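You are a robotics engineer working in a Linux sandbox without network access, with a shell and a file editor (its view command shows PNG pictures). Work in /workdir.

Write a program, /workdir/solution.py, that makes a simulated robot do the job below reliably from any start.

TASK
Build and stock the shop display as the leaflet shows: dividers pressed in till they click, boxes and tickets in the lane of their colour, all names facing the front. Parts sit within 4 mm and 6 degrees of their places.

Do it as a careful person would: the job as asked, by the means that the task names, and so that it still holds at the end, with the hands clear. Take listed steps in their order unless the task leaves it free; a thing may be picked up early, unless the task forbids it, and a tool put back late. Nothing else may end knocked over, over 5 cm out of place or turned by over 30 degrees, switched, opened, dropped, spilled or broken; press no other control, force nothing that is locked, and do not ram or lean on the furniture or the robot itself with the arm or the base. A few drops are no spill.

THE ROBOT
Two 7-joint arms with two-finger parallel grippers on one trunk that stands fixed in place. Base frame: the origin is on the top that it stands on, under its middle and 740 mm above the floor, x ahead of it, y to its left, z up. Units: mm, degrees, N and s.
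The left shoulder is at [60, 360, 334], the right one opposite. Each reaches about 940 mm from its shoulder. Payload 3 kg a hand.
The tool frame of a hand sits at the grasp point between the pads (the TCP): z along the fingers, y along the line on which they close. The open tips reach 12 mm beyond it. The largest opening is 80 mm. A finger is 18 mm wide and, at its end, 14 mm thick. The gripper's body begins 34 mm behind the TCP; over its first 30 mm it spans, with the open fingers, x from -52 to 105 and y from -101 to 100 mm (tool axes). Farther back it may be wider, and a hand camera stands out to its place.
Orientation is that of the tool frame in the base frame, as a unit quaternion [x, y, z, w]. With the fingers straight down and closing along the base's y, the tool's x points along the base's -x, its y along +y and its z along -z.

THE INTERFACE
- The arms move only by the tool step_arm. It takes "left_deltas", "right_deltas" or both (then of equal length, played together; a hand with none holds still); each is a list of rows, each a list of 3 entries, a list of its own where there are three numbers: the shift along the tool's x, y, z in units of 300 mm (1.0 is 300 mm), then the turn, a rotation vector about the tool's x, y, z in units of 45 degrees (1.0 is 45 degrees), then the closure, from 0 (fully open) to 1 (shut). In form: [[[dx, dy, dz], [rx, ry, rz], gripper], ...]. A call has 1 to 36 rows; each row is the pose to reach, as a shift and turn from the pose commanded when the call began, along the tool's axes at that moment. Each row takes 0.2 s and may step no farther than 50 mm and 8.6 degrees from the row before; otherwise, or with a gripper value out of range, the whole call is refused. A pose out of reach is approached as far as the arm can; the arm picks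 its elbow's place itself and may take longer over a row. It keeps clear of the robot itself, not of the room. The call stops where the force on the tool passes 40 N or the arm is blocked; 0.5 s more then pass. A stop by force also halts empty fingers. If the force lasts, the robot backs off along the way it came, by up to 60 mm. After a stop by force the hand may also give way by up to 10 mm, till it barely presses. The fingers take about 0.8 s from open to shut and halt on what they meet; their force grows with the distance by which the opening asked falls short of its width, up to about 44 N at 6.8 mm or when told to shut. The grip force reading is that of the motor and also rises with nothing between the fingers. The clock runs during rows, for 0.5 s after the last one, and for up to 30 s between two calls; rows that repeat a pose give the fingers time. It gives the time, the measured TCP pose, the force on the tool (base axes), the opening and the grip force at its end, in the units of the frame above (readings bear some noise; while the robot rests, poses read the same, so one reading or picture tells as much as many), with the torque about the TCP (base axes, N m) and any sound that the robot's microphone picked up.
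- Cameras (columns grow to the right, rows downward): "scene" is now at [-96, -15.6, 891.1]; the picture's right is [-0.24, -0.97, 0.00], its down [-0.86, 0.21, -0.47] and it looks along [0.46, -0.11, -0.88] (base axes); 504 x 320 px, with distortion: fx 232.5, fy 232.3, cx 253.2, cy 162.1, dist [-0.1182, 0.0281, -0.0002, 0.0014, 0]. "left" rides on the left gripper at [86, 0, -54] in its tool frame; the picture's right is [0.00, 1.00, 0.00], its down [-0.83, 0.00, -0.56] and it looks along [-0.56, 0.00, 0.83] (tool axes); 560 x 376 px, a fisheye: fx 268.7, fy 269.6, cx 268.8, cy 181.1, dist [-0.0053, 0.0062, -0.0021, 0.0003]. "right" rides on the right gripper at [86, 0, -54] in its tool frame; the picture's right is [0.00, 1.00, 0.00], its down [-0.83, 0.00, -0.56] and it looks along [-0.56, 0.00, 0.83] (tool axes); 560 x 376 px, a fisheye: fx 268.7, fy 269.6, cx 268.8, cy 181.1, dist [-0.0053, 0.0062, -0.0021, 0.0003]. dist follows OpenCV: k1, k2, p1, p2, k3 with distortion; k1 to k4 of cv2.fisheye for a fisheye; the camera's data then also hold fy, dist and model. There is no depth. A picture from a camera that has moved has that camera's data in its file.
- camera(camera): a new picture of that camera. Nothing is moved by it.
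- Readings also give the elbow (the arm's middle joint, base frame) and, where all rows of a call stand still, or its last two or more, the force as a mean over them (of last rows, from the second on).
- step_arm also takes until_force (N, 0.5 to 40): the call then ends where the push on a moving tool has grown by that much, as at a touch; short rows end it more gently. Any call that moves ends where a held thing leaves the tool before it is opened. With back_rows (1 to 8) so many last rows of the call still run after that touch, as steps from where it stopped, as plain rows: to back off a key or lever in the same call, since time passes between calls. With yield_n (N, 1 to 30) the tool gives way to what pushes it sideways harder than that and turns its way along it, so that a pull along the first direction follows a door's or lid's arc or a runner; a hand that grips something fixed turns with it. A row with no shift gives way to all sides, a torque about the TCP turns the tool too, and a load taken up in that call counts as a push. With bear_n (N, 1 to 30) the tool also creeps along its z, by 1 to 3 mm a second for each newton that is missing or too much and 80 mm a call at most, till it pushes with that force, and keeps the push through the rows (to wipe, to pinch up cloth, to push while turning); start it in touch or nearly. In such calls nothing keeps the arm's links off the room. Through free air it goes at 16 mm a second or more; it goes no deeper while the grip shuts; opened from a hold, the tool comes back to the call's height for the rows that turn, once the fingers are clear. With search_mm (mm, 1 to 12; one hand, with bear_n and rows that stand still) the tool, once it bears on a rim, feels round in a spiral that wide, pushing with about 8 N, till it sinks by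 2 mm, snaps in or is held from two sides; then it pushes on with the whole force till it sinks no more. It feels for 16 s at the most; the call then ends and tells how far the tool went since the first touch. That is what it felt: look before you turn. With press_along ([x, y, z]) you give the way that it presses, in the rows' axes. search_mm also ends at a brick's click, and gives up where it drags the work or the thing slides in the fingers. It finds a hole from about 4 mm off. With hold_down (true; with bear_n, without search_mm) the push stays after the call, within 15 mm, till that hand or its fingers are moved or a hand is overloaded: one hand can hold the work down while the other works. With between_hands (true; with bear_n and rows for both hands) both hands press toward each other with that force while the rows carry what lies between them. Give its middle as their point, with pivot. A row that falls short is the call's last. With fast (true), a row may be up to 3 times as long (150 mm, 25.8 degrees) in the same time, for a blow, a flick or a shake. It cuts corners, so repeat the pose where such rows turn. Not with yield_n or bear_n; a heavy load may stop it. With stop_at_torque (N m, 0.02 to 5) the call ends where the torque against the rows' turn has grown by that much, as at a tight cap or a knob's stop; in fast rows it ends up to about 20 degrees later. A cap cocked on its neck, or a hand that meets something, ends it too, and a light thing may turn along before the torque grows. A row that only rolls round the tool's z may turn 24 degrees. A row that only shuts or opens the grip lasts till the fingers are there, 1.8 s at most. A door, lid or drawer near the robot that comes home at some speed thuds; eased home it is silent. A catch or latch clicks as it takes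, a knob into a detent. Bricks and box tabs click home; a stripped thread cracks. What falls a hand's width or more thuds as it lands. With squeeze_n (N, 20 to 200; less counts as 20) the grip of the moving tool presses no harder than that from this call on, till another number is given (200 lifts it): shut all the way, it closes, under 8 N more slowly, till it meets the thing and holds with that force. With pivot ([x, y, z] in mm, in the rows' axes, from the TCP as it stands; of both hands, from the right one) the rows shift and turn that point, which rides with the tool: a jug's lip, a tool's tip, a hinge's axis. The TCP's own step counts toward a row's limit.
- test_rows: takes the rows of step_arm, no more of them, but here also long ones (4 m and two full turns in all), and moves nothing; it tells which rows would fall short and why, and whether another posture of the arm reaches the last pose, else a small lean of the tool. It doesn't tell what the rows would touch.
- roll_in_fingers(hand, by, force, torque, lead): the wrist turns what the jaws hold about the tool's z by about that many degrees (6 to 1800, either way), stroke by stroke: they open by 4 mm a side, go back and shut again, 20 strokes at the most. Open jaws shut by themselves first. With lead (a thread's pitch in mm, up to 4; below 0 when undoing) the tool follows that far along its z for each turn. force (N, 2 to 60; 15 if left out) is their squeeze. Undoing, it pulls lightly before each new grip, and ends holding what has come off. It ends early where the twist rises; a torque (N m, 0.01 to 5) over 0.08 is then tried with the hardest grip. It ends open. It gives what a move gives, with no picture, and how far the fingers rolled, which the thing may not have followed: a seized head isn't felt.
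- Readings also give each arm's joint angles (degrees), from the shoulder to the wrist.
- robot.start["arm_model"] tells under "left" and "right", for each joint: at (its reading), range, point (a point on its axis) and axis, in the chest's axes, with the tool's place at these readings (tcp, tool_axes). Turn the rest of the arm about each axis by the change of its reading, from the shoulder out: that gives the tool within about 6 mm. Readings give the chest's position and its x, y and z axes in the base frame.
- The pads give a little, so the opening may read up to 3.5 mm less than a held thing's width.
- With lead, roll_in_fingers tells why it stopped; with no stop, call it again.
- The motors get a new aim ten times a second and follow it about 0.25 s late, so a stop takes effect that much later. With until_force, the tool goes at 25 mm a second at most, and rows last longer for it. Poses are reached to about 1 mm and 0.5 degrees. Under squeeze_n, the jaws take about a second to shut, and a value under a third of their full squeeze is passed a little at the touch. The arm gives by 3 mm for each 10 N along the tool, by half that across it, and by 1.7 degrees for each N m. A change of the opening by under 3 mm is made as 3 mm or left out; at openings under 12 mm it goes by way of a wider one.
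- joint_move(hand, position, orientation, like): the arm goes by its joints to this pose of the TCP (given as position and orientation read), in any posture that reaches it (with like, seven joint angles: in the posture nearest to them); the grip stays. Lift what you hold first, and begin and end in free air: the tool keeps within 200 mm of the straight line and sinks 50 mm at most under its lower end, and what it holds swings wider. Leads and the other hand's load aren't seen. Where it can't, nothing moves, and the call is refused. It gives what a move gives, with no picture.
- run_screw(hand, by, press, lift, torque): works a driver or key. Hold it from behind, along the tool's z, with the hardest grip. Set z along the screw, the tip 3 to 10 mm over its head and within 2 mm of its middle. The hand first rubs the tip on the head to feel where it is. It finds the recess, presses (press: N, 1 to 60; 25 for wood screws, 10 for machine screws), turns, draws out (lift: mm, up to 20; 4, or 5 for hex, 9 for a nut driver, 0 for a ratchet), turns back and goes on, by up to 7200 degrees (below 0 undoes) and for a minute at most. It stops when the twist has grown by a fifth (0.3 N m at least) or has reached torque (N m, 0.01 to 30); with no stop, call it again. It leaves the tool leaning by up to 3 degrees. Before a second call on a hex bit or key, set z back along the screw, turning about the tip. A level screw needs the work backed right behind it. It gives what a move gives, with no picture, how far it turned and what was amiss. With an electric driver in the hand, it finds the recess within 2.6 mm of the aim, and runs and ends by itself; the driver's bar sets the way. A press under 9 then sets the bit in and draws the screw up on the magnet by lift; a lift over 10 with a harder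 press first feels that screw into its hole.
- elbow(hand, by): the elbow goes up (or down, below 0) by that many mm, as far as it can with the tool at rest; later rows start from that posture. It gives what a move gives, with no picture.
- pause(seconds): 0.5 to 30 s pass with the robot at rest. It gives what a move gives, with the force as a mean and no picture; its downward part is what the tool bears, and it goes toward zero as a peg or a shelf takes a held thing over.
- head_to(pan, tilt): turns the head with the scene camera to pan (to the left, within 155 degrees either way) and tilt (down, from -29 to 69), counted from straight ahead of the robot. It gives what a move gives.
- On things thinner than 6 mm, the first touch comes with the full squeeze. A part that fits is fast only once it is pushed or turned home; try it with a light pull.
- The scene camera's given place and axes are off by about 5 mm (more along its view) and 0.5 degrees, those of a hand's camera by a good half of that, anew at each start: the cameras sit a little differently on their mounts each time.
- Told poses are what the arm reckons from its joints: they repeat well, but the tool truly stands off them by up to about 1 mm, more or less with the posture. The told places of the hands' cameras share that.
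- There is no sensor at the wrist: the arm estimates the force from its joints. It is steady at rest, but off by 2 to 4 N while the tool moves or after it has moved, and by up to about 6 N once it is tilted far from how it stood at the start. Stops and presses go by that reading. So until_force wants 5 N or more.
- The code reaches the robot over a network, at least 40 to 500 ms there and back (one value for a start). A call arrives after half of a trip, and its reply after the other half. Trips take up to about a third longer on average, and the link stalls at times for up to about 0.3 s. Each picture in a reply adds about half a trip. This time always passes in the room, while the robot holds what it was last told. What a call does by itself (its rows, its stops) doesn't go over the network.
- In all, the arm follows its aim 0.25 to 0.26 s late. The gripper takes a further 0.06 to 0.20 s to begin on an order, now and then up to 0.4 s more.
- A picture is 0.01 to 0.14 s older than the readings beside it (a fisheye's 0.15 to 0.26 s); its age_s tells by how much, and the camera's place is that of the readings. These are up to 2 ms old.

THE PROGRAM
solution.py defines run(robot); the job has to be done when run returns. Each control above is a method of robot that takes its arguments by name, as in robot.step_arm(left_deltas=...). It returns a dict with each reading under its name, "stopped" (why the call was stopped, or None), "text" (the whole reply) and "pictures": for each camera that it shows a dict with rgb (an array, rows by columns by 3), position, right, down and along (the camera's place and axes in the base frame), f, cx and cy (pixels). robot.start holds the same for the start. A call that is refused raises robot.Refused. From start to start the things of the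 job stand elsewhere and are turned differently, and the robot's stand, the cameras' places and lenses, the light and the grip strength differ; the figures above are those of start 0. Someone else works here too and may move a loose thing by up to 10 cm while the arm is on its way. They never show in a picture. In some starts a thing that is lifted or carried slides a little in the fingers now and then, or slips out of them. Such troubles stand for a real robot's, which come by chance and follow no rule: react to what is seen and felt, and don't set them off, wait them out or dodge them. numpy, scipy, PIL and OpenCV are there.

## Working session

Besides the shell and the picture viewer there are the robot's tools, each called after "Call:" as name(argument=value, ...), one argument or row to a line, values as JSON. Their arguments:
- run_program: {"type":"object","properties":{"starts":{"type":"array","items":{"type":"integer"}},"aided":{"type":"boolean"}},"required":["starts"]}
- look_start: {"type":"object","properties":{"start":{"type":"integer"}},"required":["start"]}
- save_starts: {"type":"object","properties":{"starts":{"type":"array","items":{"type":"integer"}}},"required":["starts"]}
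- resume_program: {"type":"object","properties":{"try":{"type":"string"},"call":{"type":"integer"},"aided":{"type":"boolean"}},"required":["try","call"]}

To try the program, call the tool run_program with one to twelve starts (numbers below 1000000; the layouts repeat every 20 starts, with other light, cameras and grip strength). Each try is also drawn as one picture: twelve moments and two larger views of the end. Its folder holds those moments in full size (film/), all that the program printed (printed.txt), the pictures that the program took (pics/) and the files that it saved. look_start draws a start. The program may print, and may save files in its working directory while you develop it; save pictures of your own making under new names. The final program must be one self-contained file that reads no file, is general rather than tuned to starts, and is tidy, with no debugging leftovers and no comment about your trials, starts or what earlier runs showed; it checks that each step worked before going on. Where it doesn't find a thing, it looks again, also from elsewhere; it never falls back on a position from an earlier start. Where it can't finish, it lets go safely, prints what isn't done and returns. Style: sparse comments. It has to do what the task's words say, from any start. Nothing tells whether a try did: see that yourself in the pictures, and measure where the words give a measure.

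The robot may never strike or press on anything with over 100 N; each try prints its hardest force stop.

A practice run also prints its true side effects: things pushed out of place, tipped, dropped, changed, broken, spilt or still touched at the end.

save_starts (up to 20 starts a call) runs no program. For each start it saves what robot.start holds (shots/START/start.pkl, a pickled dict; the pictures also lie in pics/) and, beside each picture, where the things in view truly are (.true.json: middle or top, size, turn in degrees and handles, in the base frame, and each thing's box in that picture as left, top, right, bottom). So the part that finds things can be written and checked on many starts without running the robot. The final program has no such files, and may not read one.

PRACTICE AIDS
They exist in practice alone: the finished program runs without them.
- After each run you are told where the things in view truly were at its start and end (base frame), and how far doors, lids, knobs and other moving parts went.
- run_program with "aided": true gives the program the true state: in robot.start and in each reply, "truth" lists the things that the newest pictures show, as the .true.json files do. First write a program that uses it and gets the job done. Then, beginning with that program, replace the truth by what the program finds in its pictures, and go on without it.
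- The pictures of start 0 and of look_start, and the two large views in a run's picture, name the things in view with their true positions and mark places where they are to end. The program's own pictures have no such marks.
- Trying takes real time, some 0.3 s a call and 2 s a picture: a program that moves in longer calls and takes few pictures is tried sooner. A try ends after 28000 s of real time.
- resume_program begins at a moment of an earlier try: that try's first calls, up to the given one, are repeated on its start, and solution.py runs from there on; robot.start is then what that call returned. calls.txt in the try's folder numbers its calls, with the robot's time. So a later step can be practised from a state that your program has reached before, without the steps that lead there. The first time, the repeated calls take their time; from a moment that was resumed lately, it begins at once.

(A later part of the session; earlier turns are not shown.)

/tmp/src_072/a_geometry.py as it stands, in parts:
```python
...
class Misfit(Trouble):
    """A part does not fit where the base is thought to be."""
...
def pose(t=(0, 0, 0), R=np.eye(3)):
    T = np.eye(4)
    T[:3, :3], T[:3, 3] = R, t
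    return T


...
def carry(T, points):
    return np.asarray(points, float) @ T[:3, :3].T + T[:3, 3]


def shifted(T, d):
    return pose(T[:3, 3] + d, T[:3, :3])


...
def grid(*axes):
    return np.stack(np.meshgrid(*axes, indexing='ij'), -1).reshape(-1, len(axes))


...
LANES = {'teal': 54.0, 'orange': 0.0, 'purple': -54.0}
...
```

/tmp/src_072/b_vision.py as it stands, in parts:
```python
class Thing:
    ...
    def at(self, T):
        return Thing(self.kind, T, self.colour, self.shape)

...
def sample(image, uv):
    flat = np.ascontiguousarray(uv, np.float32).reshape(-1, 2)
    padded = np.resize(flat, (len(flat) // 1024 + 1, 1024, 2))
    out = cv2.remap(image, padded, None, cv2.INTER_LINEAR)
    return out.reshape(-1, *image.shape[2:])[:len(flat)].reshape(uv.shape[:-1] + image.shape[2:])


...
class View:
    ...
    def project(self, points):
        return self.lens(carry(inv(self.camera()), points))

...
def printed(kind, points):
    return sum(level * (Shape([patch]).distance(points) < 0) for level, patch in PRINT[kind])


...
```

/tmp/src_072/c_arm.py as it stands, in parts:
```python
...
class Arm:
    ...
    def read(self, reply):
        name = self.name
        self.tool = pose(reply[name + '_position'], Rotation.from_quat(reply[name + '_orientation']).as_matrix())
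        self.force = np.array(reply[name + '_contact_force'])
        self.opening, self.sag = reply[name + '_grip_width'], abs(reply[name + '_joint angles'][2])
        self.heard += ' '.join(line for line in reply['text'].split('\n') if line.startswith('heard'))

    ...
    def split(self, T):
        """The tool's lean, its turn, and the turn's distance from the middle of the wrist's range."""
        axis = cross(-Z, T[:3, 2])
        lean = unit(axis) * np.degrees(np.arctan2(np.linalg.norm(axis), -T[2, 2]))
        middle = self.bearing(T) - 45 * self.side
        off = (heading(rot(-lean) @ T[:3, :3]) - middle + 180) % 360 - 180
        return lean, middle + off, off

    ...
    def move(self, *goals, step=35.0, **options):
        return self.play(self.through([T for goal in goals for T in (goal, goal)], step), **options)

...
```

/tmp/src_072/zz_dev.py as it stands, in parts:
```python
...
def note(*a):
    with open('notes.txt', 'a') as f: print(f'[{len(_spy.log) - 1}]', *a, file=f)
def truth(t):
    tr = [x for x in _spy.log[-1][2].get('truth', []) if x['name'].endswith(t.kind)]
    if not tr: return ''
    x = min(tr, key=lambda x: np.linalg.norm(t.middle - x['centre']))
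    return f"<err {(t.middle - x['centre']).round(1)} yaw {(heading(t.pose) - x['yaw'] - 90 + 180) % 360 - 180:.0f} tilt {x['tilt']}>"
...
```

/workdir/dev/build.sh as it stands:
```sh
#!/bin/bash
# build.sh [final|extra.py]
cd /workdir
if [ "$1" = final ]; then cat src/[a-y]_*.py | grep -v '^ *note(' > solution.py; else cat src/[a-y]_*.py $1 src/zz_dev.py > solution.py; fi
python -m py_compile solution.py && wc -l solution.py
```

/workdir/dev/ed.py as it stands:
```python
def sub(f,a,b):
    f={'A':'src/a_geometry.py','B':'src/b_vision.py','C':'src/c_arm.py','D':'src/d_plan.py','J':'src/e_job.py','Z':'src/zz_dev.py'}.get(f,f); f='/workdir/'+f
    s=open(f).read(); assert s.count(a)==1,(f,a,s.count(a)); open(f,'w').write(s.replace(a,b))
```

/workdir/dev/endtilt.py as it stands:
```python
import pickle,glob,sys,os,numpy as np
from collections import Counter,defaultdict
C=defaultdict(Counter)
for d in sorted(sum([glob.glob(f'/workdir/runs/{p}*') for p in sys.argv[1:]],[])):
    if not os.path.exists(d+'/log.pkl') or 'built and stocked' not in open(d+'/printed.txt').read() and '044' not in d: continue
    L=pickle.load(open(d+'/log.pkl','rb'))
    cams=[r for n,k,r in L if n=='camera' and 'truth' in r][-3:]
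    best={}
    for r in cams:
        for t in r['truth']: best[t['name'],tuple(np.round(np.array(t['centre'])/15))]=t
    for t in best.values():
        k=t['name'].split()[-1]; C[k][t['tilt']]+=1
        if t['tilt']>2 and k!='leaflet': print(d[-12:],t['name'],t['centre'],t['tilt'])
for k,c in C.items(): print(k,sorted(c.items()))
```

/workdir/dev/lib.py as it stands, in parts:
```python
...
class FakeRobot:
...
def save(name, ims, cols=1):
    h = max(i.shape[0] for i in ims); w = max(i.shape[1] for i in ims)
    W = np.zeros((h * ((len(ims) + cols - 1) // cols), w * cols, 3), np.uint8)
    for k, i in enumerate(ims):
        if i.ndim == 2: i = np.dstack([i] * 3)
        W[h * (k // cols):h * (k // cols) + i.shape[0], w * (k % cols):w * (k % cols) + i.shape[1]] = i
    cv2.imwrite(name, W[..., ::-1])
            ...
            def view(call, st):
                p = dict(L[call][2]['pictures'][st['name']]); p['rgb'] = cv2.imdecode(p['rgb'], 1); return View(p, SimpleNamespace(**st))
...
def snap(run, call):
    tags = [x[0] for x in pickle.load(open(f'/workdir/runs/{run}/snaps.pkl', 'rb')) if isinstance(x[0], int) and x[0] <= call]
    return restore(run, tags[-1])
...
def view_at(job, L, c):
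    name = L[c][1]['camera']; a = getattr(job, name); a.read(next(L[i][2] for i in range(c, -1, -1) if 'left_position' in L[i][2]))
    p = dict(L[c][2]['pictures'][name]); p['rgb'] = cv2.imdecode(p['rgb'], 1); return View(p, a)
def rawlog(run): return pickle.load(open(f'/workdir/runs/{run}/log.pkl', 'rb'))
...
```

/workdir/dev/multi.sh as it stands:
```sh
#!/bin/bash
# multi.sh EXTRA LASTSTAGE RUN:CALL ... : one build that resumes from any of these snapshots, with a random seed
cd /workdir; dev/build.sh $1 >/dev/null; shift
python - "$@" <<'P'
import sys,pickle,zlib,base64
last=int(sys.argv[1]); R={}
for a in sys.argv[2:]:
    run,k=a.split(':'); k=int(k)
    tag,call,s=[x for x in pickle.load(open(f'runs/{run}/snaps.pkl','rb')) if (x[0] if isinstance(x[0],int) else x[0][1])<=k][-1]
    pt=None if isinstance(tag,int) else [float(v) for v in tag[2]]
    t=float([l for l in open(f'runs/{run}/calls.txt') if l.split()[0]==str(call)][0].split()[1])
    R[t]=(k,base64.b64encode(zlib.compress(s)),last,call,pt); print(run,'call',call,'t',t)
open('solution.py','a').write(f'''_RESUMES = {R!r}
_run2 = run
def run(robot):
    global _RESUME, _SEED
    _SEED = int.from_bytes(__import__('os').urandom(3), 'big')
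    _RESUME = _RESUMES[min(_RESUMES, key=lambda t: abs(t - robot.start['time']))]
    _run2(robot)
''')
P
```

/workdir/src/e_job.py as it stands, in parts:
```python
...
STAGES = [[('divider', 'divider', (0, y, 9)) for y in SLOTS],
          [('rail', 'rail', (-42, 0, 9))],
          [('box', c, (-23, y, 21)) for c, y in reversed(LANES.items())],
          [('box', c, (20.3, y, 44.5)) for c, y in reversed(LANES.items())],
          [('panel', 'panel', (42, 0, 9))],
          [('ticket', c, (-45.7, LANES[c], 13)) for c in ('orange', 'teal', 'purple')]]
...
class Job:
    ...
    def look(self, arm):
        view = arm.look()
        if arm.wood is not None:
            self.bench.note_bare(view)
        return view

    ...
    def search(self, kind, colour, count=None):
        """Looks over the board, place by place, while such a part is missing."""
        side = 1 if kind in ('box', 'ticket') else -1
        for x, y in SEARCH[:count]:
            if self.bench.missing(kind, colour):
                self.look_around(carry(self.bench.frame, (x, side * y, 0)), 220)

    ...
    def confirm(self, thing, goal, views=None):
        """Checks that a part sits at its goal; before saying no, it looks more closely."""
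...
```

View /tmp/v.png

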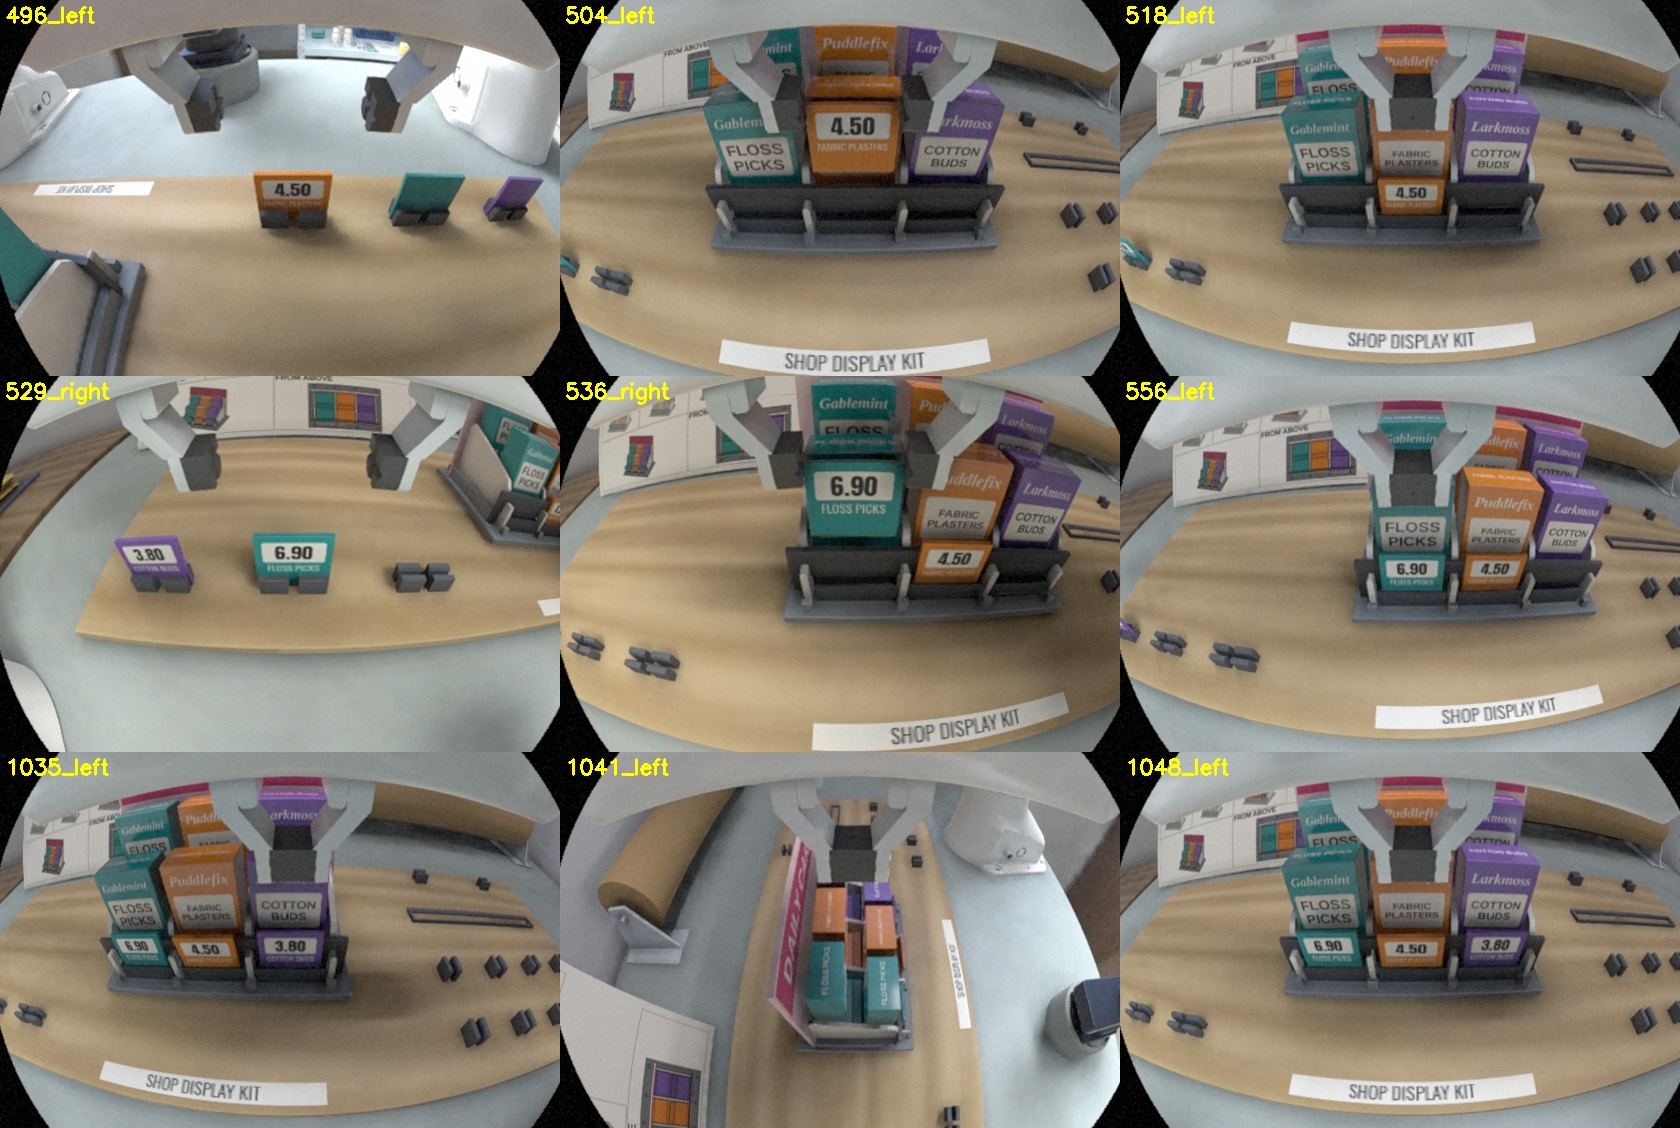

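```bash
cd /workdir && cat > /tmp/t.py <<'P'
exec(open('/workdir/dev/lib.py').read())
import json
def load(n):
    p=json.load(open(f'/workdir/runs/072_start299/pics/{n}.json')); p['rgb']=cv2.imread(f'/workdir/runs/072_start299/pics/{n}.png')[...,::-1].copy(); return View(p)
# rectify onto the ticket plane and compare the label's height
ims=[]
for n in ('518_left','1048_left'):
    v=load(n); print(v.told[:3,3])
    ys,zs=np.arange(80,-80,-.2),np.arange(75,5,-.2)
    P=np.stack([np.full((len(zs),len(ys)),303-47.2), -90+ys[None]+0*zs[:,None], zs[:,None]+0*ys[None]],-1)
    im=sample(v.rgb.astype(np.float32),v.project(P)); ims.append((255*(im/255)**.7).astype(np.uint8))
    g=im[:,np.abs(ys)<14].mean(1)[:,2]
    k=(zs>35)&(zs<60); gg=np.gradient(g)[k]; print(n,'label top z',zs[k][gg.argmax()], 'bottom', zs[k][gg.argmin()])
save('/tmp/v.png',ims)
P
python /tmp/t.py; grep -h " pocket " runs/06*/notes.txt runs/05*/notes.txt | sed 's/.*pocket//' | grep -v None | python -c "
import sys,re,collections
C=collections.defaultdict(collections.Counter)
for l in sys.stdin:
    m=re.search(r'\(0, (?:np.int64\()?(-?\d+)\)?, (?:np.int64\()?(-?\d+)\)?\).*tilt (\d+)',l)
    if m: C[int(m[3])][int(m[2])]+=1
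for t in sorted(C): print('tilt',t,sorted(C[t].items()))
"
```

```text
[137.4 -90.6 161.2]
518_left label top z 51.19999999999966 bottom 38.39999999999948
[137.5 -91.2 161.7]
1048_left label top z 47.199999999999605 bottom 44.59999999999957
tilt 0 [(-2, 4), (-1, 53), (0, 95), (1, 19), (2, 2)]
tilt 1 [(-2, 1), (-1, 6), (0, 2)]
tilt 2 [(-1, 6), (0, 2)]
tilt 3 [(-1, 6), (0, 19), (1, 2)]
tilt 4 [(-2, 1), (-1, 6), (0, 25), (1, 2), (2, 1)]
tilt 5 [(-1, 1)]
tilt 6 [(-2, 2), (-1, 1)]
```

View /tmp/v.png

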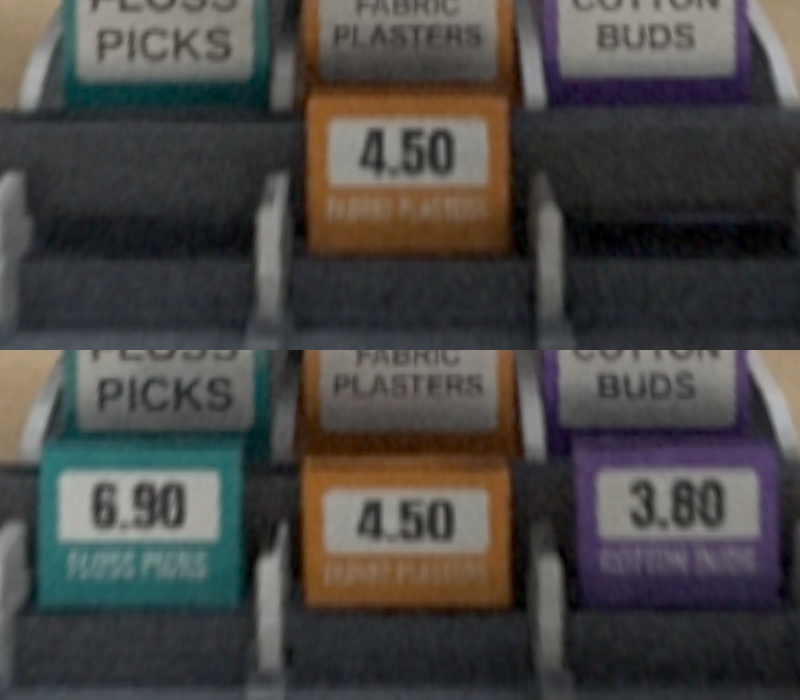

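```bash
cd /workdir && grep " pocket " runs/0[4-7]*/notes.txt | grep -v None | grep -E "tilt ([5-9]|[1-9][0-9])|, (np.int64\()?-[2-9]\)+ <" | sed 's/np.int64//g; s/runs\///; s/notes.txt//' | cut -c1-170; python dev/endtilt.py 05 06 | tail -50 | cut -c1-150
```

```text
054_start256/:[504] pocket orange left (0, -1, -2) <err [1.7 0.8 0.4] yaw -0 tilt 6>
055_start262/:[570] pocket purple left (0, 0, -1) <err [ 0.2 -0.2 -0.3] yaw -0 tilt 5>
062_start277/:[394] pocket orange left (0, 0, -2) <err [1.5 0.6 1. ] yaw -0 tilt 0>
062_start278/:[625] pocket teal left (0, 0, -2) <err [ 2.4 -0.4  0.6] yaw -0 tilt 1>
062_start281/:[592] pocket teal left (0, 0, -2) <err [ 1.  -0.4 -0.3] yaw -0 tilt 6>
066_start274/:[65] pocket teal left (0, -1, -2) <err [0.6 0.2 0.4] yaw -1 tilt 0>
067_start274/:[65] pocket teal left (0, -1, -2) <err [1.6 0.2 0.4] yaw -1 tilt 0>
068_start274/:[71] pocket teal left (0, 0, -2) <err [1.6 0.2 0.4] yaw -1 tilt 0>
069_start286/:[870] pocket teal left (0, -2, -2) <err [ 2.1  1.3 -0.4] yaw -2 tilt 4>
069_start288/:[847] pocket teal left (0, 0, -1) <err [ 1.9 -1.3 -0.5] yaw -0 tilt 6>
050_start233 teal price ticket [307.0, -36.0, 41.0] 3
050_start233 orange price ticket [307.0, -91.0, 41.0] 4
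050_start233 purple price ticket [307.0, -144.0, 41.0] 4
050_start240 orange price ticket [257.0, -40.0, 41.0] 3
050_start240 purple price ticket [257.0, -94.0, 41.0] 4
050_start267 orange price ticket [257.0, -140.0, 41.0] 4
050_start267 purple price ticket [257.0, -194.0, 41.0] 4
051_start247 teal price ticket [257.0, -85.0, 41.0] 4
051_start247 orange price ticket [257.0, -140.0, 41.0] 4
051_start247 purple price ticket [257.0, -194.0, 41.0] 4
052_start247 teal price ticket [257.0, -86.0, 41.0] 4
052_start247 orange price ticket [257.0, -140.0, 41.0] 4
052_start247 purple price ticket [257.0, -195.0, 41.0] 4
053_start247 teal price ticket [257.0, -85.0, 41.0] 3
053_start247 orange price ticket [257.0, -140.0, 41.0] 3
053_start247 purple price ticket [257.0, -194.0, 41.0] 3
054_start254 teal price ticket [307.0, -35.0, 41.0] 3
054_start254 orange price ticket [307.0, -89.0, 41.0] 3
054_start254 purple price ticket [306.0, -144.0, 41.0] 4
054_start256 orange price ticket [306.0, -41.0, 41.0] 6
055_start262 purple price ticket [256.0, -94.0, 41.0] 5
062_start276 teal price ticket [308.0, 14.0, 41.0] 3
062_start276 orange price ticket [308.0, -40.0, 41.0] 3
062_start276 purple price ticket [308.0, -94.0, 41.0] 4
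062_start277 orange price ticket [307.0, 9.0, 41.0] 3
062_start277 purple price ticket [307.0, -45.0, 41.0] 4
062_start281 teal price ticket [256.0, 64.0, 41.0] 6
069_start282 teal price ticket [257.0, 14.0, 41.0] 4
069_start282 orange price ticket [257.0, -41.0, 41.0] 4
069_start282 purple price ticket [256.0, -94.0, 41.0] 3
069_start285 teal price ticket [257.0, 11.0, 41.0] 3
069_start285 purple price ticket [259.0, -98.0, 41.0] 3
069_start286 orange price ticket [306.0, -89.0, 41.0] 3
069_start286 purple price ticket [306.0, -143.0, 41.0] 4
069_start288 teal price ticket [306.0, 65.0, 41.0] 6
rail [(0, 30), (1, 3), (2, 11)]
panel [(0, 32), (1, 12)]
box [(0, 264)]
ticket [(0, 86), (1, 5), (2, 6), (3, 14), (4, 17), (5, 1), (6, 3)]
divider [(0, 176)]
base [(0, 44)]
board [(0, 1)]
```

```bash
cd /workdir && cat > /tmp/t.py <<'P'
exec(open('/workdir/dev/lib.py').read())
for run,col in (('054_start256','orange'),('062_start281','teal'),('069_start288','teal'),('055_start262','purple')):
    L=rawlog(run); last=None; print(run)
    for i,(n,k,r) in enumerate(L):
        for t in r.get('truth',[]) if isinstance(r,dict) else []:
            if t['name']==col+' price ticket':
                s=(t['centre'],t['tilt'],t['yaw'])
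                if s!=last and t['centre'][2]<52 and t['centre'][2]>38 and abs(t['centre'][1])<200:
                    h='left' if 'left_deltas' in k else 'right'
                    rail=[x for x in r['truth'] if x['name']=='front rail']
                    print('  ',i,n,h,r.get(h+'_position'),r.get(h+'_grip_width'),s,[(x['centre'],x['tilt']) for x in rail])
                last=s
P
python /tmp/t.py | cut -c1-200
```

```text
054_start256
   370 step_arm right [248.7, 140.2, 75.4] 39.0 ([253.0, 140.0, 51.0], 1, -90.0) [([308.0, -41.0, 35.0], 0)]
   377 step_arm right [299.6, -41.8, 72.2] 39.0 ([306.0, -42.0, 48.0], 5, -89.0) [([308.0, -41.0, 35.0], 0)]
   378 step_arm right [299.6, -41.8, 72.2] 44.1 ([306.0, -41.0, 41.0], 6, -90.0) [([308.0, -41.0, 35.0], 0)]
   384 step_arm right [286.8, -41.7, 106.2] 0.0 ([308.0, -41.0, 41.0], 0, -90.0) [([308.0, -41.0, 35.0], 0)]
   420 step_arm right [286.8, 13.7, 106.4] 0.0 ([305.0, -41.0, 41.0], 6, -90.0) [([308.0, -41.0, 35.0], 0)]
   474 step_arm right [300.0, -95.9, 82.0] 39.0 ([306.0, -41.0, 41.0], 6, -90.0) [([308.0, -41.0, 35.0], 0)]
062_start281
   446 step_arm right [204.9, 189.1, 60.7] 39.6 ([204.0, 189.0, 46.0], 0, -90.0) [([258.0, 10.0, 35.0], 0)]
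   461 step_arm right [198.2, 190.1, 75.6] 39.1 ([203.0, 190.0, 51.0], 0, -90.0) [([258.0, 10.0, 35.0], 0)]
   462 test_rows right None None ([202.0, 190.0, 51.0], 0, -90.0) [([258.0, 10.0, 35.0], 0)]
   468 step_arm right [249.6, 63.9, 72.4] 39.1 ([256.0, 64.0, 48.0], 5, -90.0) [([258.0, 10.0, 35.0], 0)]
   469 step_arm right [249.6, 63.9, 72.4] 44.2 ([256.0, 64.0, 41.0], 6, -90.0) [([258.0, 10.0, 35.0], 0)]
   475 step_arm right [237.0, 64.0, 105.2] 0.2 ([258.0, 64.0, 41.0], 0, -90.0) [([258.0, 10.0, 35.0], 0)]
   559 step_arm right [249.4, -44.3, 81.4] 39.1 ([256.0, 64.0, 41.0], 6, -90.0) [([258.0, 10.0, 35.0], 0)]
069_start288
   731 step_arm right [301.4, 64.5, 72.6] 39.4 ([307.0, 65.0, 49.0], 0, -90.0) [([308.0, 10.0, 35.0], 0)]
   732 step_arm right [301.4, 64.5, 72.6] 45.4 ([308.0, 64.0, 41.0], 0, -90.0) [([308.0, 10.0, 35.0], 0)]
   738 step_arm right [287.6, 64.2, 106.0] 0.0 ([307.0, 65.0, 41.0], 4, -90.0) [([307.0, 10.0, 35.0], 2)]
   817 step_arm left [299.3, -43.9, 81.9] 39.1 ([306.0, 65.0, 41.0], 6, -90.0) [([308.0, 10.0, 35.0], 0)]
055_start262
   456 step_arm right [202.7, 140.3, 61.4] 39.4 ([205.0, 140.0, 46.0], 0, 90.0) [([258.0, -40.0, 35.0], 0)]
   457 step_arm right [202.5, 139.8, 54.1] 39.4 ([204.0, 139.0, 39.0], 1, 90.0) [([258.0, -40.0, 35.0], 0)]
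   474 step_arm left [207.9, 139.7, 74.6] 39.1 ([203.0, 139.0, 50.0], 0, 90.0) [([258.0, -40.0, 35.0], 0)]
   482 step_arm left [248.2, -94.3, 72.5] 39.1 ([256.0, -95.0, 49.0], 3, -91.0) [([258.0, -40.0, 35.0], 0)]
   483 step_arm left [248.2, -94.3, 72.5] 44.1 ([256.0, -94.0, 41.0], 3, -90.0) [([258.0, -40.0, 35.0], 0)]
   544 step_arm left [247.8, 14.3, 72.6] 39.1 ([256.0, -94.0, 41.0], 4, -90.0) [([257.0, -40.0, 35.0], 0)]
   545 step_arm left [247.8, 14.4, 72.6] 44.1 ([256.0, -94.0, 41.0], 5, -90.0) [([257.0, -40.0, 35.0], 0)]
```

```bash
cd /workdir && cat > /tmp/collect.py <<'P'
exec(open('/workdir/dev/lib.py').read())
import os
out=[]
for d in sorted(glob.glob('/workdir/runs/05*')+glob.glob('/workdir/runs/06*')):
    run=d.split('/')[-1]
    if not os.path.exists(d+'/log.pkl') or 'built and stocked' not in open(d+'/printed.txt').read(): continue
    try:
        L=rawlog(run); job=snap(run,len(L))
    except Exception as e: print(run,e); continue
    cams=[i for i,(n,k,r) in enumerate(L) if n=='camera'][-7:]
    for c in cams:
        v=view_at(job,L,c)
        if v.told[0,2]<0.6: continue
        tr={t['name']:t for t in L[c][2].get('truth',[])}
        p=dict(L[c][2]['pictures'][v.arm.name])
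        out.append((run,c,p,dict(name=v.arm.name,mount_error=v.arm.mount_error,wood=v.arm.wood,opening=v.arm.opening,tool=v.arm.tool,base=v.arm.base),tr))
pickle.dump(out,open('/tmp/lean.pkl','wb')); print(len(out))
P
python /tmp/collect.py
cat > /tmp/t.py <<'P'
exec(open('/workdir/dev/lib.py').read())
from collections import defaultdict
def face_height(ticket, view):
    zs = np.arange(4, 40, 0.25)
    around = grid([-1.5], np.arange(-13, 14), zs)
    ink = view.ink(ticket.colour, view.project(carry(ticket.pose, around)), around[:, 0] < 0).reshape(27, -1)
    fall = -gaussian_filter1d(ink.mean(0), 2, order=1)
    lip, top = (zs[(fall * (np.abs(zs - z) < 5)).argmax()] for z in (10, 34))
    return top - lip, lip, top
D=defaultdict(list)
for run,c,p,st,tr in pickle.load(open('/tmp/lean.pkl','rb')):
    p=dict(p); p['rgb']=cv2.imdecode(p['rgb'],1); v=View(p,SimpleNamespace(**st))
    for col,y in LANES.items():
        t=tr.get(col+' price ticket'); r=tr.get('front rail')
        if not t or not r: continue
        T=st['base']@pose((-45.7,y,13))
        if np.linalg.norm(carry(T,19*Z)-t['centre'])>6: continue
        off=abs(v.told[1,3]-T[1,3])
        if off>70: continue
        h=face_height(Thing('ticket',T,col),v)
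        D[t['tilt'],t['centre'][0]-r['centre'][0]<=-2, round(np.degrees(np.arcsin(-v.told[2,2]))/15)*15].append((h[0],run,c,col,h))
for k in sorted(D):
    a=np.array([x[0] for x in D[k]]); print(k,len(a),np.percentile(a,[0,5,50,95,100]), min(D[k])[1:] )
P
python /tmp/t.py
```

```text
167
(0, False, 45) 239 [26.25 26.75 27.5  28.25 28.75] ('050_start252', 485, 'orange', (np.float64(26.25), np.float64(9.0), np.float64(35.25)))
(1, False, 45) 16 [27.25 27.25 28.   28.75 28.75] ('069_start283', 729, 'orange', (np.float64(27.25), np.float64(6.5), np.float64(33.75)))
(2, False, 45) 15 [28.   28.18 28.75 29.25 29.25] ('069_start285', 1580, 'orange', (np.float64(28.0), np.float64(6.0), np.float64(34.0)))
(3, False, 45) 43 [27.75 28.25 29.   29.5  30.75] ('054_start254', 558, 'orange', (np.float64(27.75), np.float64(7.5), np.float64(35.25)))
(4, False, 45) 54 [28.25 28.41 29.25 29.75 31.25] ('050_start233', 491, 'orange', (np.float64(28.25), np.float64(8.0), np.float64(36.25)))
(5, False, 45) 2 [25.   25.02 25.25 25.48 25.5 ] ('055_start262', 570, 'purple', (np.float64(25.0), np.float64(8.0), np.float64(33.0)))
(6, True, 45) 8 [24.   24.   24.25 24.66 24.75] ('054_start256', 504, 'orange', (np.float64(24.0), np.float64(7.25), np.float64(31.25)))
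```

```bash
cd /workdir && python - <<'P'
import sys; sys.path.insert(0,'dev')
from ed import sub
sub('B', '''def read_print(thing, views, others, handled):''', '''def leans(ticket, view):
    """Seen from the front and above, the price on a ticket that leans forward sinks toward the pocket's lip."""
    heights = np.arange(4, 40, 0.25)
    face = grid([-1.5], np.arange(-13, 14), heights)
    ink = view.ink(ticket.colour, view.project(carry(ticket.pose, face)), face[:, 0] < 0).reshape(-1, len(heights))
    fall = -gaussian_filter1d(ink.mean(0), 2, order=1)
    lip, top = (heights[(fall * (np.abs(heights - z) < 5)).argmax()] for z in (10, 34))
    note('lean', str(ticket), top - lip, truth(ticket))
    return top - lip < 25.9


def read_print(thing, views, others, handled):''')
sub('J', '''                self.confirm(thing, goal, views)
            except Misfit''', '''                self.confirm(thing, goal, views)
                # Work on one ticket can rock the rail and tip another one.
                if thing.kind == 'ticket' and leans(thing.at(self.active.base @ pose(step[2])), self.look(self.active)):
                    thing.placed = False
                    raise Misfit(f'the {thing} leans forward')
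            except Misfit''')
sub('J', '''                    arm.move(tool, ahead, shifted(ahead, 40 * Z), step=4, touching=True)
''', '''                    arm.move(tool, shifted(tool, -4 * back), step=1, touching=True)
                    arm.move(ahead, shifted(ahead, 40 * Z), step=10, touching=True)
''')
sub('J', '''        for _ in range(3):
            for stage in STAGES:''', '''        for _ in range(5):
            for stage in STAGES:''')
P
grep -n "STEP\|inspect" runs/054_start256/notes.txt | tail -5; grep -n "STEP\|inspect" runs/062_start281/notes.txt | tail -5; grep -n "STEP\|inspect" runs/069_start288/notes.txt | tail -5; cat src/zz_dev.py
```

```text
143:[361] STEP ('ticket', 'orange', (-45.7, 0.0, 13)) 1
152:[392] STEP ('ticket', 'teal', (-45.7, 54.0, 13)) 1
161:[428] STEP ('ticket', 'purple', (-45.7, -54.0, 13)) 1
168:[454] STEP ('ticket', 'purple', (-45.7, -54.0, 13)) 2
177:[500] inspect
156:[449] STEP ('ticket', 'teal', (-45.7, 54.0, 13)) 2
165:[483] STEP ('ticket', 'purple', (-45.7, -54.0, 13)) 1
172:[512] STEP ('ticket', 'purple', (-45.7, -54.0, 13)) 2
183:[541] STEP ('ticket', 'purple', (-45.7, -54.0, 13)) 3
192:[585] inspect
203:[684] STEP ('ticket', 'teal', (-45.7, 54.0, 13)) 1
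214:[713] STEP ('ticket', 'teal', (-45.7, 54.0, 13)) 2
223:[746] STEP ('ticket', 'purple', (-45.7, -54.0, 13)) 1
231:[787] STEP ('ticket', 'purple', (-45.7, -54.0, 13)) 2
242:[840] inspect

# ---- dev hook
import pickle as _pickle, traceback as _tb
np.set_printoptions(precision=2, suppress=True, linewidth=200, legacy='1.25')
_run = run
_spy = None
def note(*a):
    with open('notes.txt', 'a') as f: print(f'[{len(_spy.log) - 1}]', *a, file=f)
def truth(t):
    tr = [x for x in _spy.log[-1][2].get('truth', []) if x['name'].endswith(t.kind)]
    if not tr: return ''
    x = min(tr, key=lambda x: np.linalg.norm(t.middle - x['centre']))
    return f"<err {(t.middle - x['centre']).round(1)} yaw {(heading(t.pose) - x['yaw'] - 90 + 180) % 360 - 180:.0f} tilt {x['tilt']}>"
class _Spy:
    def __init__(s, r): s._r = r; s.start = r.start; s.Refused = r.Refused; s.log = [('start', {}, r.start)]
    def __getattr__(s, n):
        def f(**k):
            try: out = getattr(s._r, n)(**k)
            except s.Refused as e:
                s.log.append((n, k, {'refused': str(e), 'pictures': {}})); note('REFUSED', n, str(e)[:200]); raise
            keep = {a: b for a, b in out.items() if a != 'pictures'}
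            keep['pictures'] = {c: {a: (b if a != 'rgb' else cv2.imencode('.png', b)[1]) for a, b in p.items()} for c, p in out['pictures'].items()}
            s.log.append((n, k, keep))
            if out.get('stopped') and 'as much as was asked' not in out['stopped']: note('STOP', out['stopped'])
            if n == 'test_rows' and 'short' in out['text']: note('TEST', out['text'][:130])
            if 'right_elbow' in out:
                s.last = out
                if out['right_elbow'][1] < -450: note('WIDE', out['right_elbow'], out['right_joint angles'])
            return out
        return f
def run(robot):
    global _spy
    _spy = _Spy(robot)
    try: _run(_spy)
    except SystemExit: pass
    finally: _pickle.dump(_spy.log, open('log.pkl', 'wb'))
_snaps = []
_RESUME = None
_ARM = ('mount_error', 'wood', 'base', 'aim', 'asked')
def _dump(job):
    b = job.bench; f = lambda t: dict({k: v for k, v in vars(t).items() if k != 'shape'}, framed=t.shape is FRAMED_RAIL)
    return _pickle.dumps(dict(frame=b.frame, base=f(b.base), things=[f(t) for t in b.things], holders=[f(t) for t in b.holders], fixed=[f(t) for t in b.fixed], furniture=[f(t) for t in b.furniture], bare=b.bare.astype(np.float16), touched=b.touched,
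        arms=[{k: getattr(a, k) for k in _ARM} for a in job.arms], active=job.arms.index(job.active), done=job.done))
def _restore(job, s):
    s = _pickle.loads(s); b = job.bench
    def g(d):
        t = Thing(d['kind'], d['pose'], d['colour'], FRAMED_RAIL if d.get('framed') else None); vars(t).update(d); return t
    b.base = g(s['base']); b.bare = s['bare'].astype(float); b.touched = s.get('touched', set())
    for k in ('things', 'holders'): setattr(b, k, [g(d) for d in s[k]])
    b.frame = s.get('frame', b.base.pose); b.furniture = [Thing('furniture', b.frame), Thing('board', b.frame)]
    for a, d in zip(job.arms, s['arms']): d.pop('home', 0); vars(a).update(d)
    job.active = job.arms[s['active']]; job.done = s.get('done', [])
_install, _ready, _next, _play, _bring = Job.complete, Job.get_ready, Job.next_plan, Arm.play, Job.bring
_DROPS = globals().get('_DROPS', {})
_drop = dict(left=None, n=0, rng=None, picks=None)
def _inst(job, stage):
    k = STAGES.index(stage)
    if _RESUME and k > _RESUME[2] or k > globals().get('_LAST', 99): raise SystemExit
    try: _install(job, stage)
    except Trouble as t: note('GAVE UP', k, t); raise
def _snap(job, tag):
    _snaps.append((tag, len(_spy.log) - 1 + (_RESUME[3] if _RESUME else 0), _dump(job))); _pickle.dump(_snaps, open('snaps.pkl', 'wb'))
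_find, _around = Job.find, Job.look_around
def _fnd(job, *a):
    _snap(job, len(_spy.log) - 1); return _find(job, *a)
def _arnd(job, point, *a):
    _snap(job, ('around', len(_spy.log) - 1, point)); return _around(job, point, *a)
def _nxt(job, things, goal):
    t0 = __import__('time').time(); plan = _next(job, things, goal)
    note('plan', [(str(m.thing), m.arm.name, m.grip.pose[:3, 3].round().tolist(), m.grip.width, m.target[:3, 3].round().tolist()) for m in plan], round(__import__('time').time() - t0))
    return plan
def _rdy(job):
    if _RESUME:
        _restore(job, __import__('zlib').decompress(__import__('base64').b64decode(_RESUME[1])))
        if _RESUME[4] is not None: job.look_around(np.array(_RESUME[4]))
    else: _ready(job)
def _brng(job, arm, T):
    if _drop['rng'] is None:
        _drop['rng'] = rng = np.random.default_rng(int(100 * sum(_spy.start['left_position']) + _spy.start["time"]) + globals().get("_SEED", 0))
        _drop['picks'] = {k: rng.choice(n[0], n[1], replace=False) if isinstance(n, tuple) else rng.integers(n, size=1) for k, n in _DROPS.items()}
    k = arm.load.kind
    if k in _drop['picks']:
        if 0 in _drop['picks'][k]: _drop['left'] = _drop['rng'].uniform(*globals().get('_SPAN', (50, 260)))
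        _drop['picks'][k] -= 1
    try: _bring(job, arm, T)
    finally: _drop['left'] = None
def _ply(arm, path, **o):
    if _drop['left'] is not None and arm.load:
        p = arm.aim[:3, 3]
        for i, T in enumerate(path):
            _drop['left'] -= np.linalg.norm(T[:3, 3] - p); p = T[:3, 3]
            if _drop['left'] < 0:
                _drop['left'] = None; _play(arm, path[:i + 1], touching=True); a = arm.asked
                arm.asked = arm.width + 12; _play(arm, [arm.aim] * 4, touching=True); arm.asked = a; _play(arm, [arm.aim] * 2, touching=True)
                note('DROPPED', str(arm.load), arm.tool[:3, 3]); raise Trouble('the held thing left the tool')
    return _play(arm, path, **o)
Job.complete, Job.get_ready, Job.find, Job.look_around, Job.next_plan, Job.bring, Arm.play = _inst, _rdy, _fnd, _arnd, _nxt, _brng, _ply
```

```bash
cd /workdir && dev/multi.sh /tmp/empty.py 9 054_start256:454 062_start281:541 069_start288:787
```

```text
054_start256 call 454 t 728.3
062_start281 call 541 t 1048.5
069_start288 call 787 t 1595.7
```

Call:
resume_program(
  try="054_start256",
  call=454,
  aided=true,
)

```text
start 256: the program ran to its end; ended at 904 s after 97 calls; force stops 0; side effects: none; picture: runs/073_start256/film.png
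truly, at the start (base frame, mm): front rail middle [367.0, -290.0, 26.0], turned -95.0 degrees; back panel middle [461.0, -310.0, 85.0], turned -90.0 degrees; teal floss box middle [338.0, 300.0, 45.0], turned -84.0 degrees; teal floss box middle [447.0, 138.0, 45.0], turned -51.0 degrees; teal price ticket middle [253.0, 220.0, 28.0], turned -90.0 degrees; orange plaster box middle [338.0, 215.0, 45.0], turned -20.0 degrees; orange plaster box middle [457.0, 284.0, 45.0], turned -128.0 degrees; orange price ticket middle [253.0, 140.0, 28.0], turned -90.0 degrees; purple cotton bud box middle [338.0, 130.0, 45.0], turned -98.0 degrees; purple cotton bud box middle [438.0, 215.0, 45.0], turned -76.0 degrees; purple price ticket middle [253.0, 300.0, 28.0], turned -90.0 degrees; lane divider middle [283.0, -225.0, 42.0], turned -90.0 degrees; lane divider middle [283.0, -281.0, 42.0], turned -90.0 degrees; lane divider middle [283.0, -337.0, 42.0], turned -90.0 degrees; lane divider middle [283.0, -393.0, 42.0], turned -90.0 degrees; display leaflet middle [621.0, 268.0, 133.0], turned -91.0 degrees
truly, at the end (base frame, mm): front rail middle [308.0, -41.0, 35.0], turned -90.0 degrees; back panel middle [395.0, -41.0, 94.0], turned -90.0 degrees; teal floss box middle [375.0, 13.0, 90.0], turned -90.0 degrees; teal floss box middle [331.0, 12.0, 66.0], turned -91.0 degrees; teal price ticket middle [307.0, 13.0, 41.0], turned -90.0 degrees; orange plaster box middle [331.0, -41.0, 66.0], turned -90.0 degrees; orange plaster box middle [374.0, -41.0, 90.0], turned -90.0 degrees; orange price ticket middle [308.0, -41.0, 41.0], turned -90.0 degrees; purple cotton bud box middle [331.0, -96.0, 66.0], turned -90.0 degrees; purple cotton bud box middle [374.0, -95.0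, 90.0], turned -90.0 degrees; purple price ticket middle [308.0, -95.0, 41.0], turned -90.0 degrees; lane divider middle [353.0, 40.0, 51.0], turned -90.0 degrees; lane divider middle [353.0, -14.0, 51.0], turned -90.0 degrees; lane divider middle [353.0, -68.0, 51.0], turned -90.0 degrees; lane divider middle [354.0, -122.0, 51.0], turned -90.0 degrees
On inspection, the orange ticket leans forward.
The display is built and stocked.
```

Call:
resume_program(
  try="062_start281",
  call=541,
  aided=true,
)

```text
start 281: the program ran to its end; ended at 1174 s after 62 calls; force stops 0; side effects: none; picture: runs/074_start281/film.png
truly, at the start (base frame, mm): front rail middle [324.0, -368.0, 26.0], turned 103.0 degrees; back panel middle [410.0, -260.0, 85.0], turned -90.0 degrees; teal floss box middle [288.0, 350.0, 45.0], turned -84.0 degrees; teal floss box middle [388.0, 180.0, 45.0], turned -100.0 degrees; teal price ticket middle [203.0, 270.0, 28.0], turned -90.0 degrees; orange plaster box middle [288.0, 265.0, 45.0], turned -20.0 degrees; orange plaster box middle [388.0, 350.0, 45.0], turned -90.0 degrees; orange price ticket middle [203.0, 190.0, 28.0], turned -90.0 degrees; purple cotton bud box middle [288.0, 180.0, 45.0], turned -98.0 degrees; purple cotton bud box middle [388.0, 265.0, 45.0], turned -76.0 degrees; purple price ticket middle [203.0, 350.0, 28.0], turned -90.0 degrees; lane divider middle [233.0, -175.0, 42.0], turned -90.0 degrees; lane divider middle [233.0, -231.0, 42.0], turned -90.0 degrees; lane divider middle [233.0, -287.0, 42.0], turned -90.0 degrees; lane divider middle [233.0, -343.0, 42.0], turned -90.0 degrees; display leaflet middle [570.0, 303.0, 133.0], turned -91.0 degrees
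truly, at the end (base frame, mm): front rail middle [258.0, 10.0, 35.0], turned -90.0 degrees; back panel middle [345.0, 10.0, 94.0], turned -90.0 degrees; teal floss box middle [323.0, 63.0, 90.0], turned -90.0 degrees; teal floss box middle [280.0, 64.0, 66.0], turned -90.0 degrees; teal price ticket middle [258.0, 64.0, 41.0], turned -90.0 degrees; orange plaster box middle [281.0, 9.0, 66.0], turned -90.0 degrees; orange plaster box middle [322.0, 9.0, 90.0], turned -90.0 degrees; orange price ticket middle [258.0, 10.0, 41.0], turned -90.0 degrees; purple cotton bud box middle [280.0, -44.0, 66.0], turned -90.0 degrees; purple cotton bud box middle [322.0, -45.0, 90.0], turned -90.0 degrees; purple price ticket middle [258.0, -44.0, 41.0], turned -90.0 degrees; lane divider middle [303.0, 91.0, 51.0], turned -90.0 degrees; lane divider middle [303.0, 37.0, 51.0], turned -90.0 degrees; lane divider middle [303.0, -17.0, 51.0], turned -90.0 degrees; lane divider middle [303.0, -71.0, 51.0], turned -90.0 degrees
The display is built and stocked.
```

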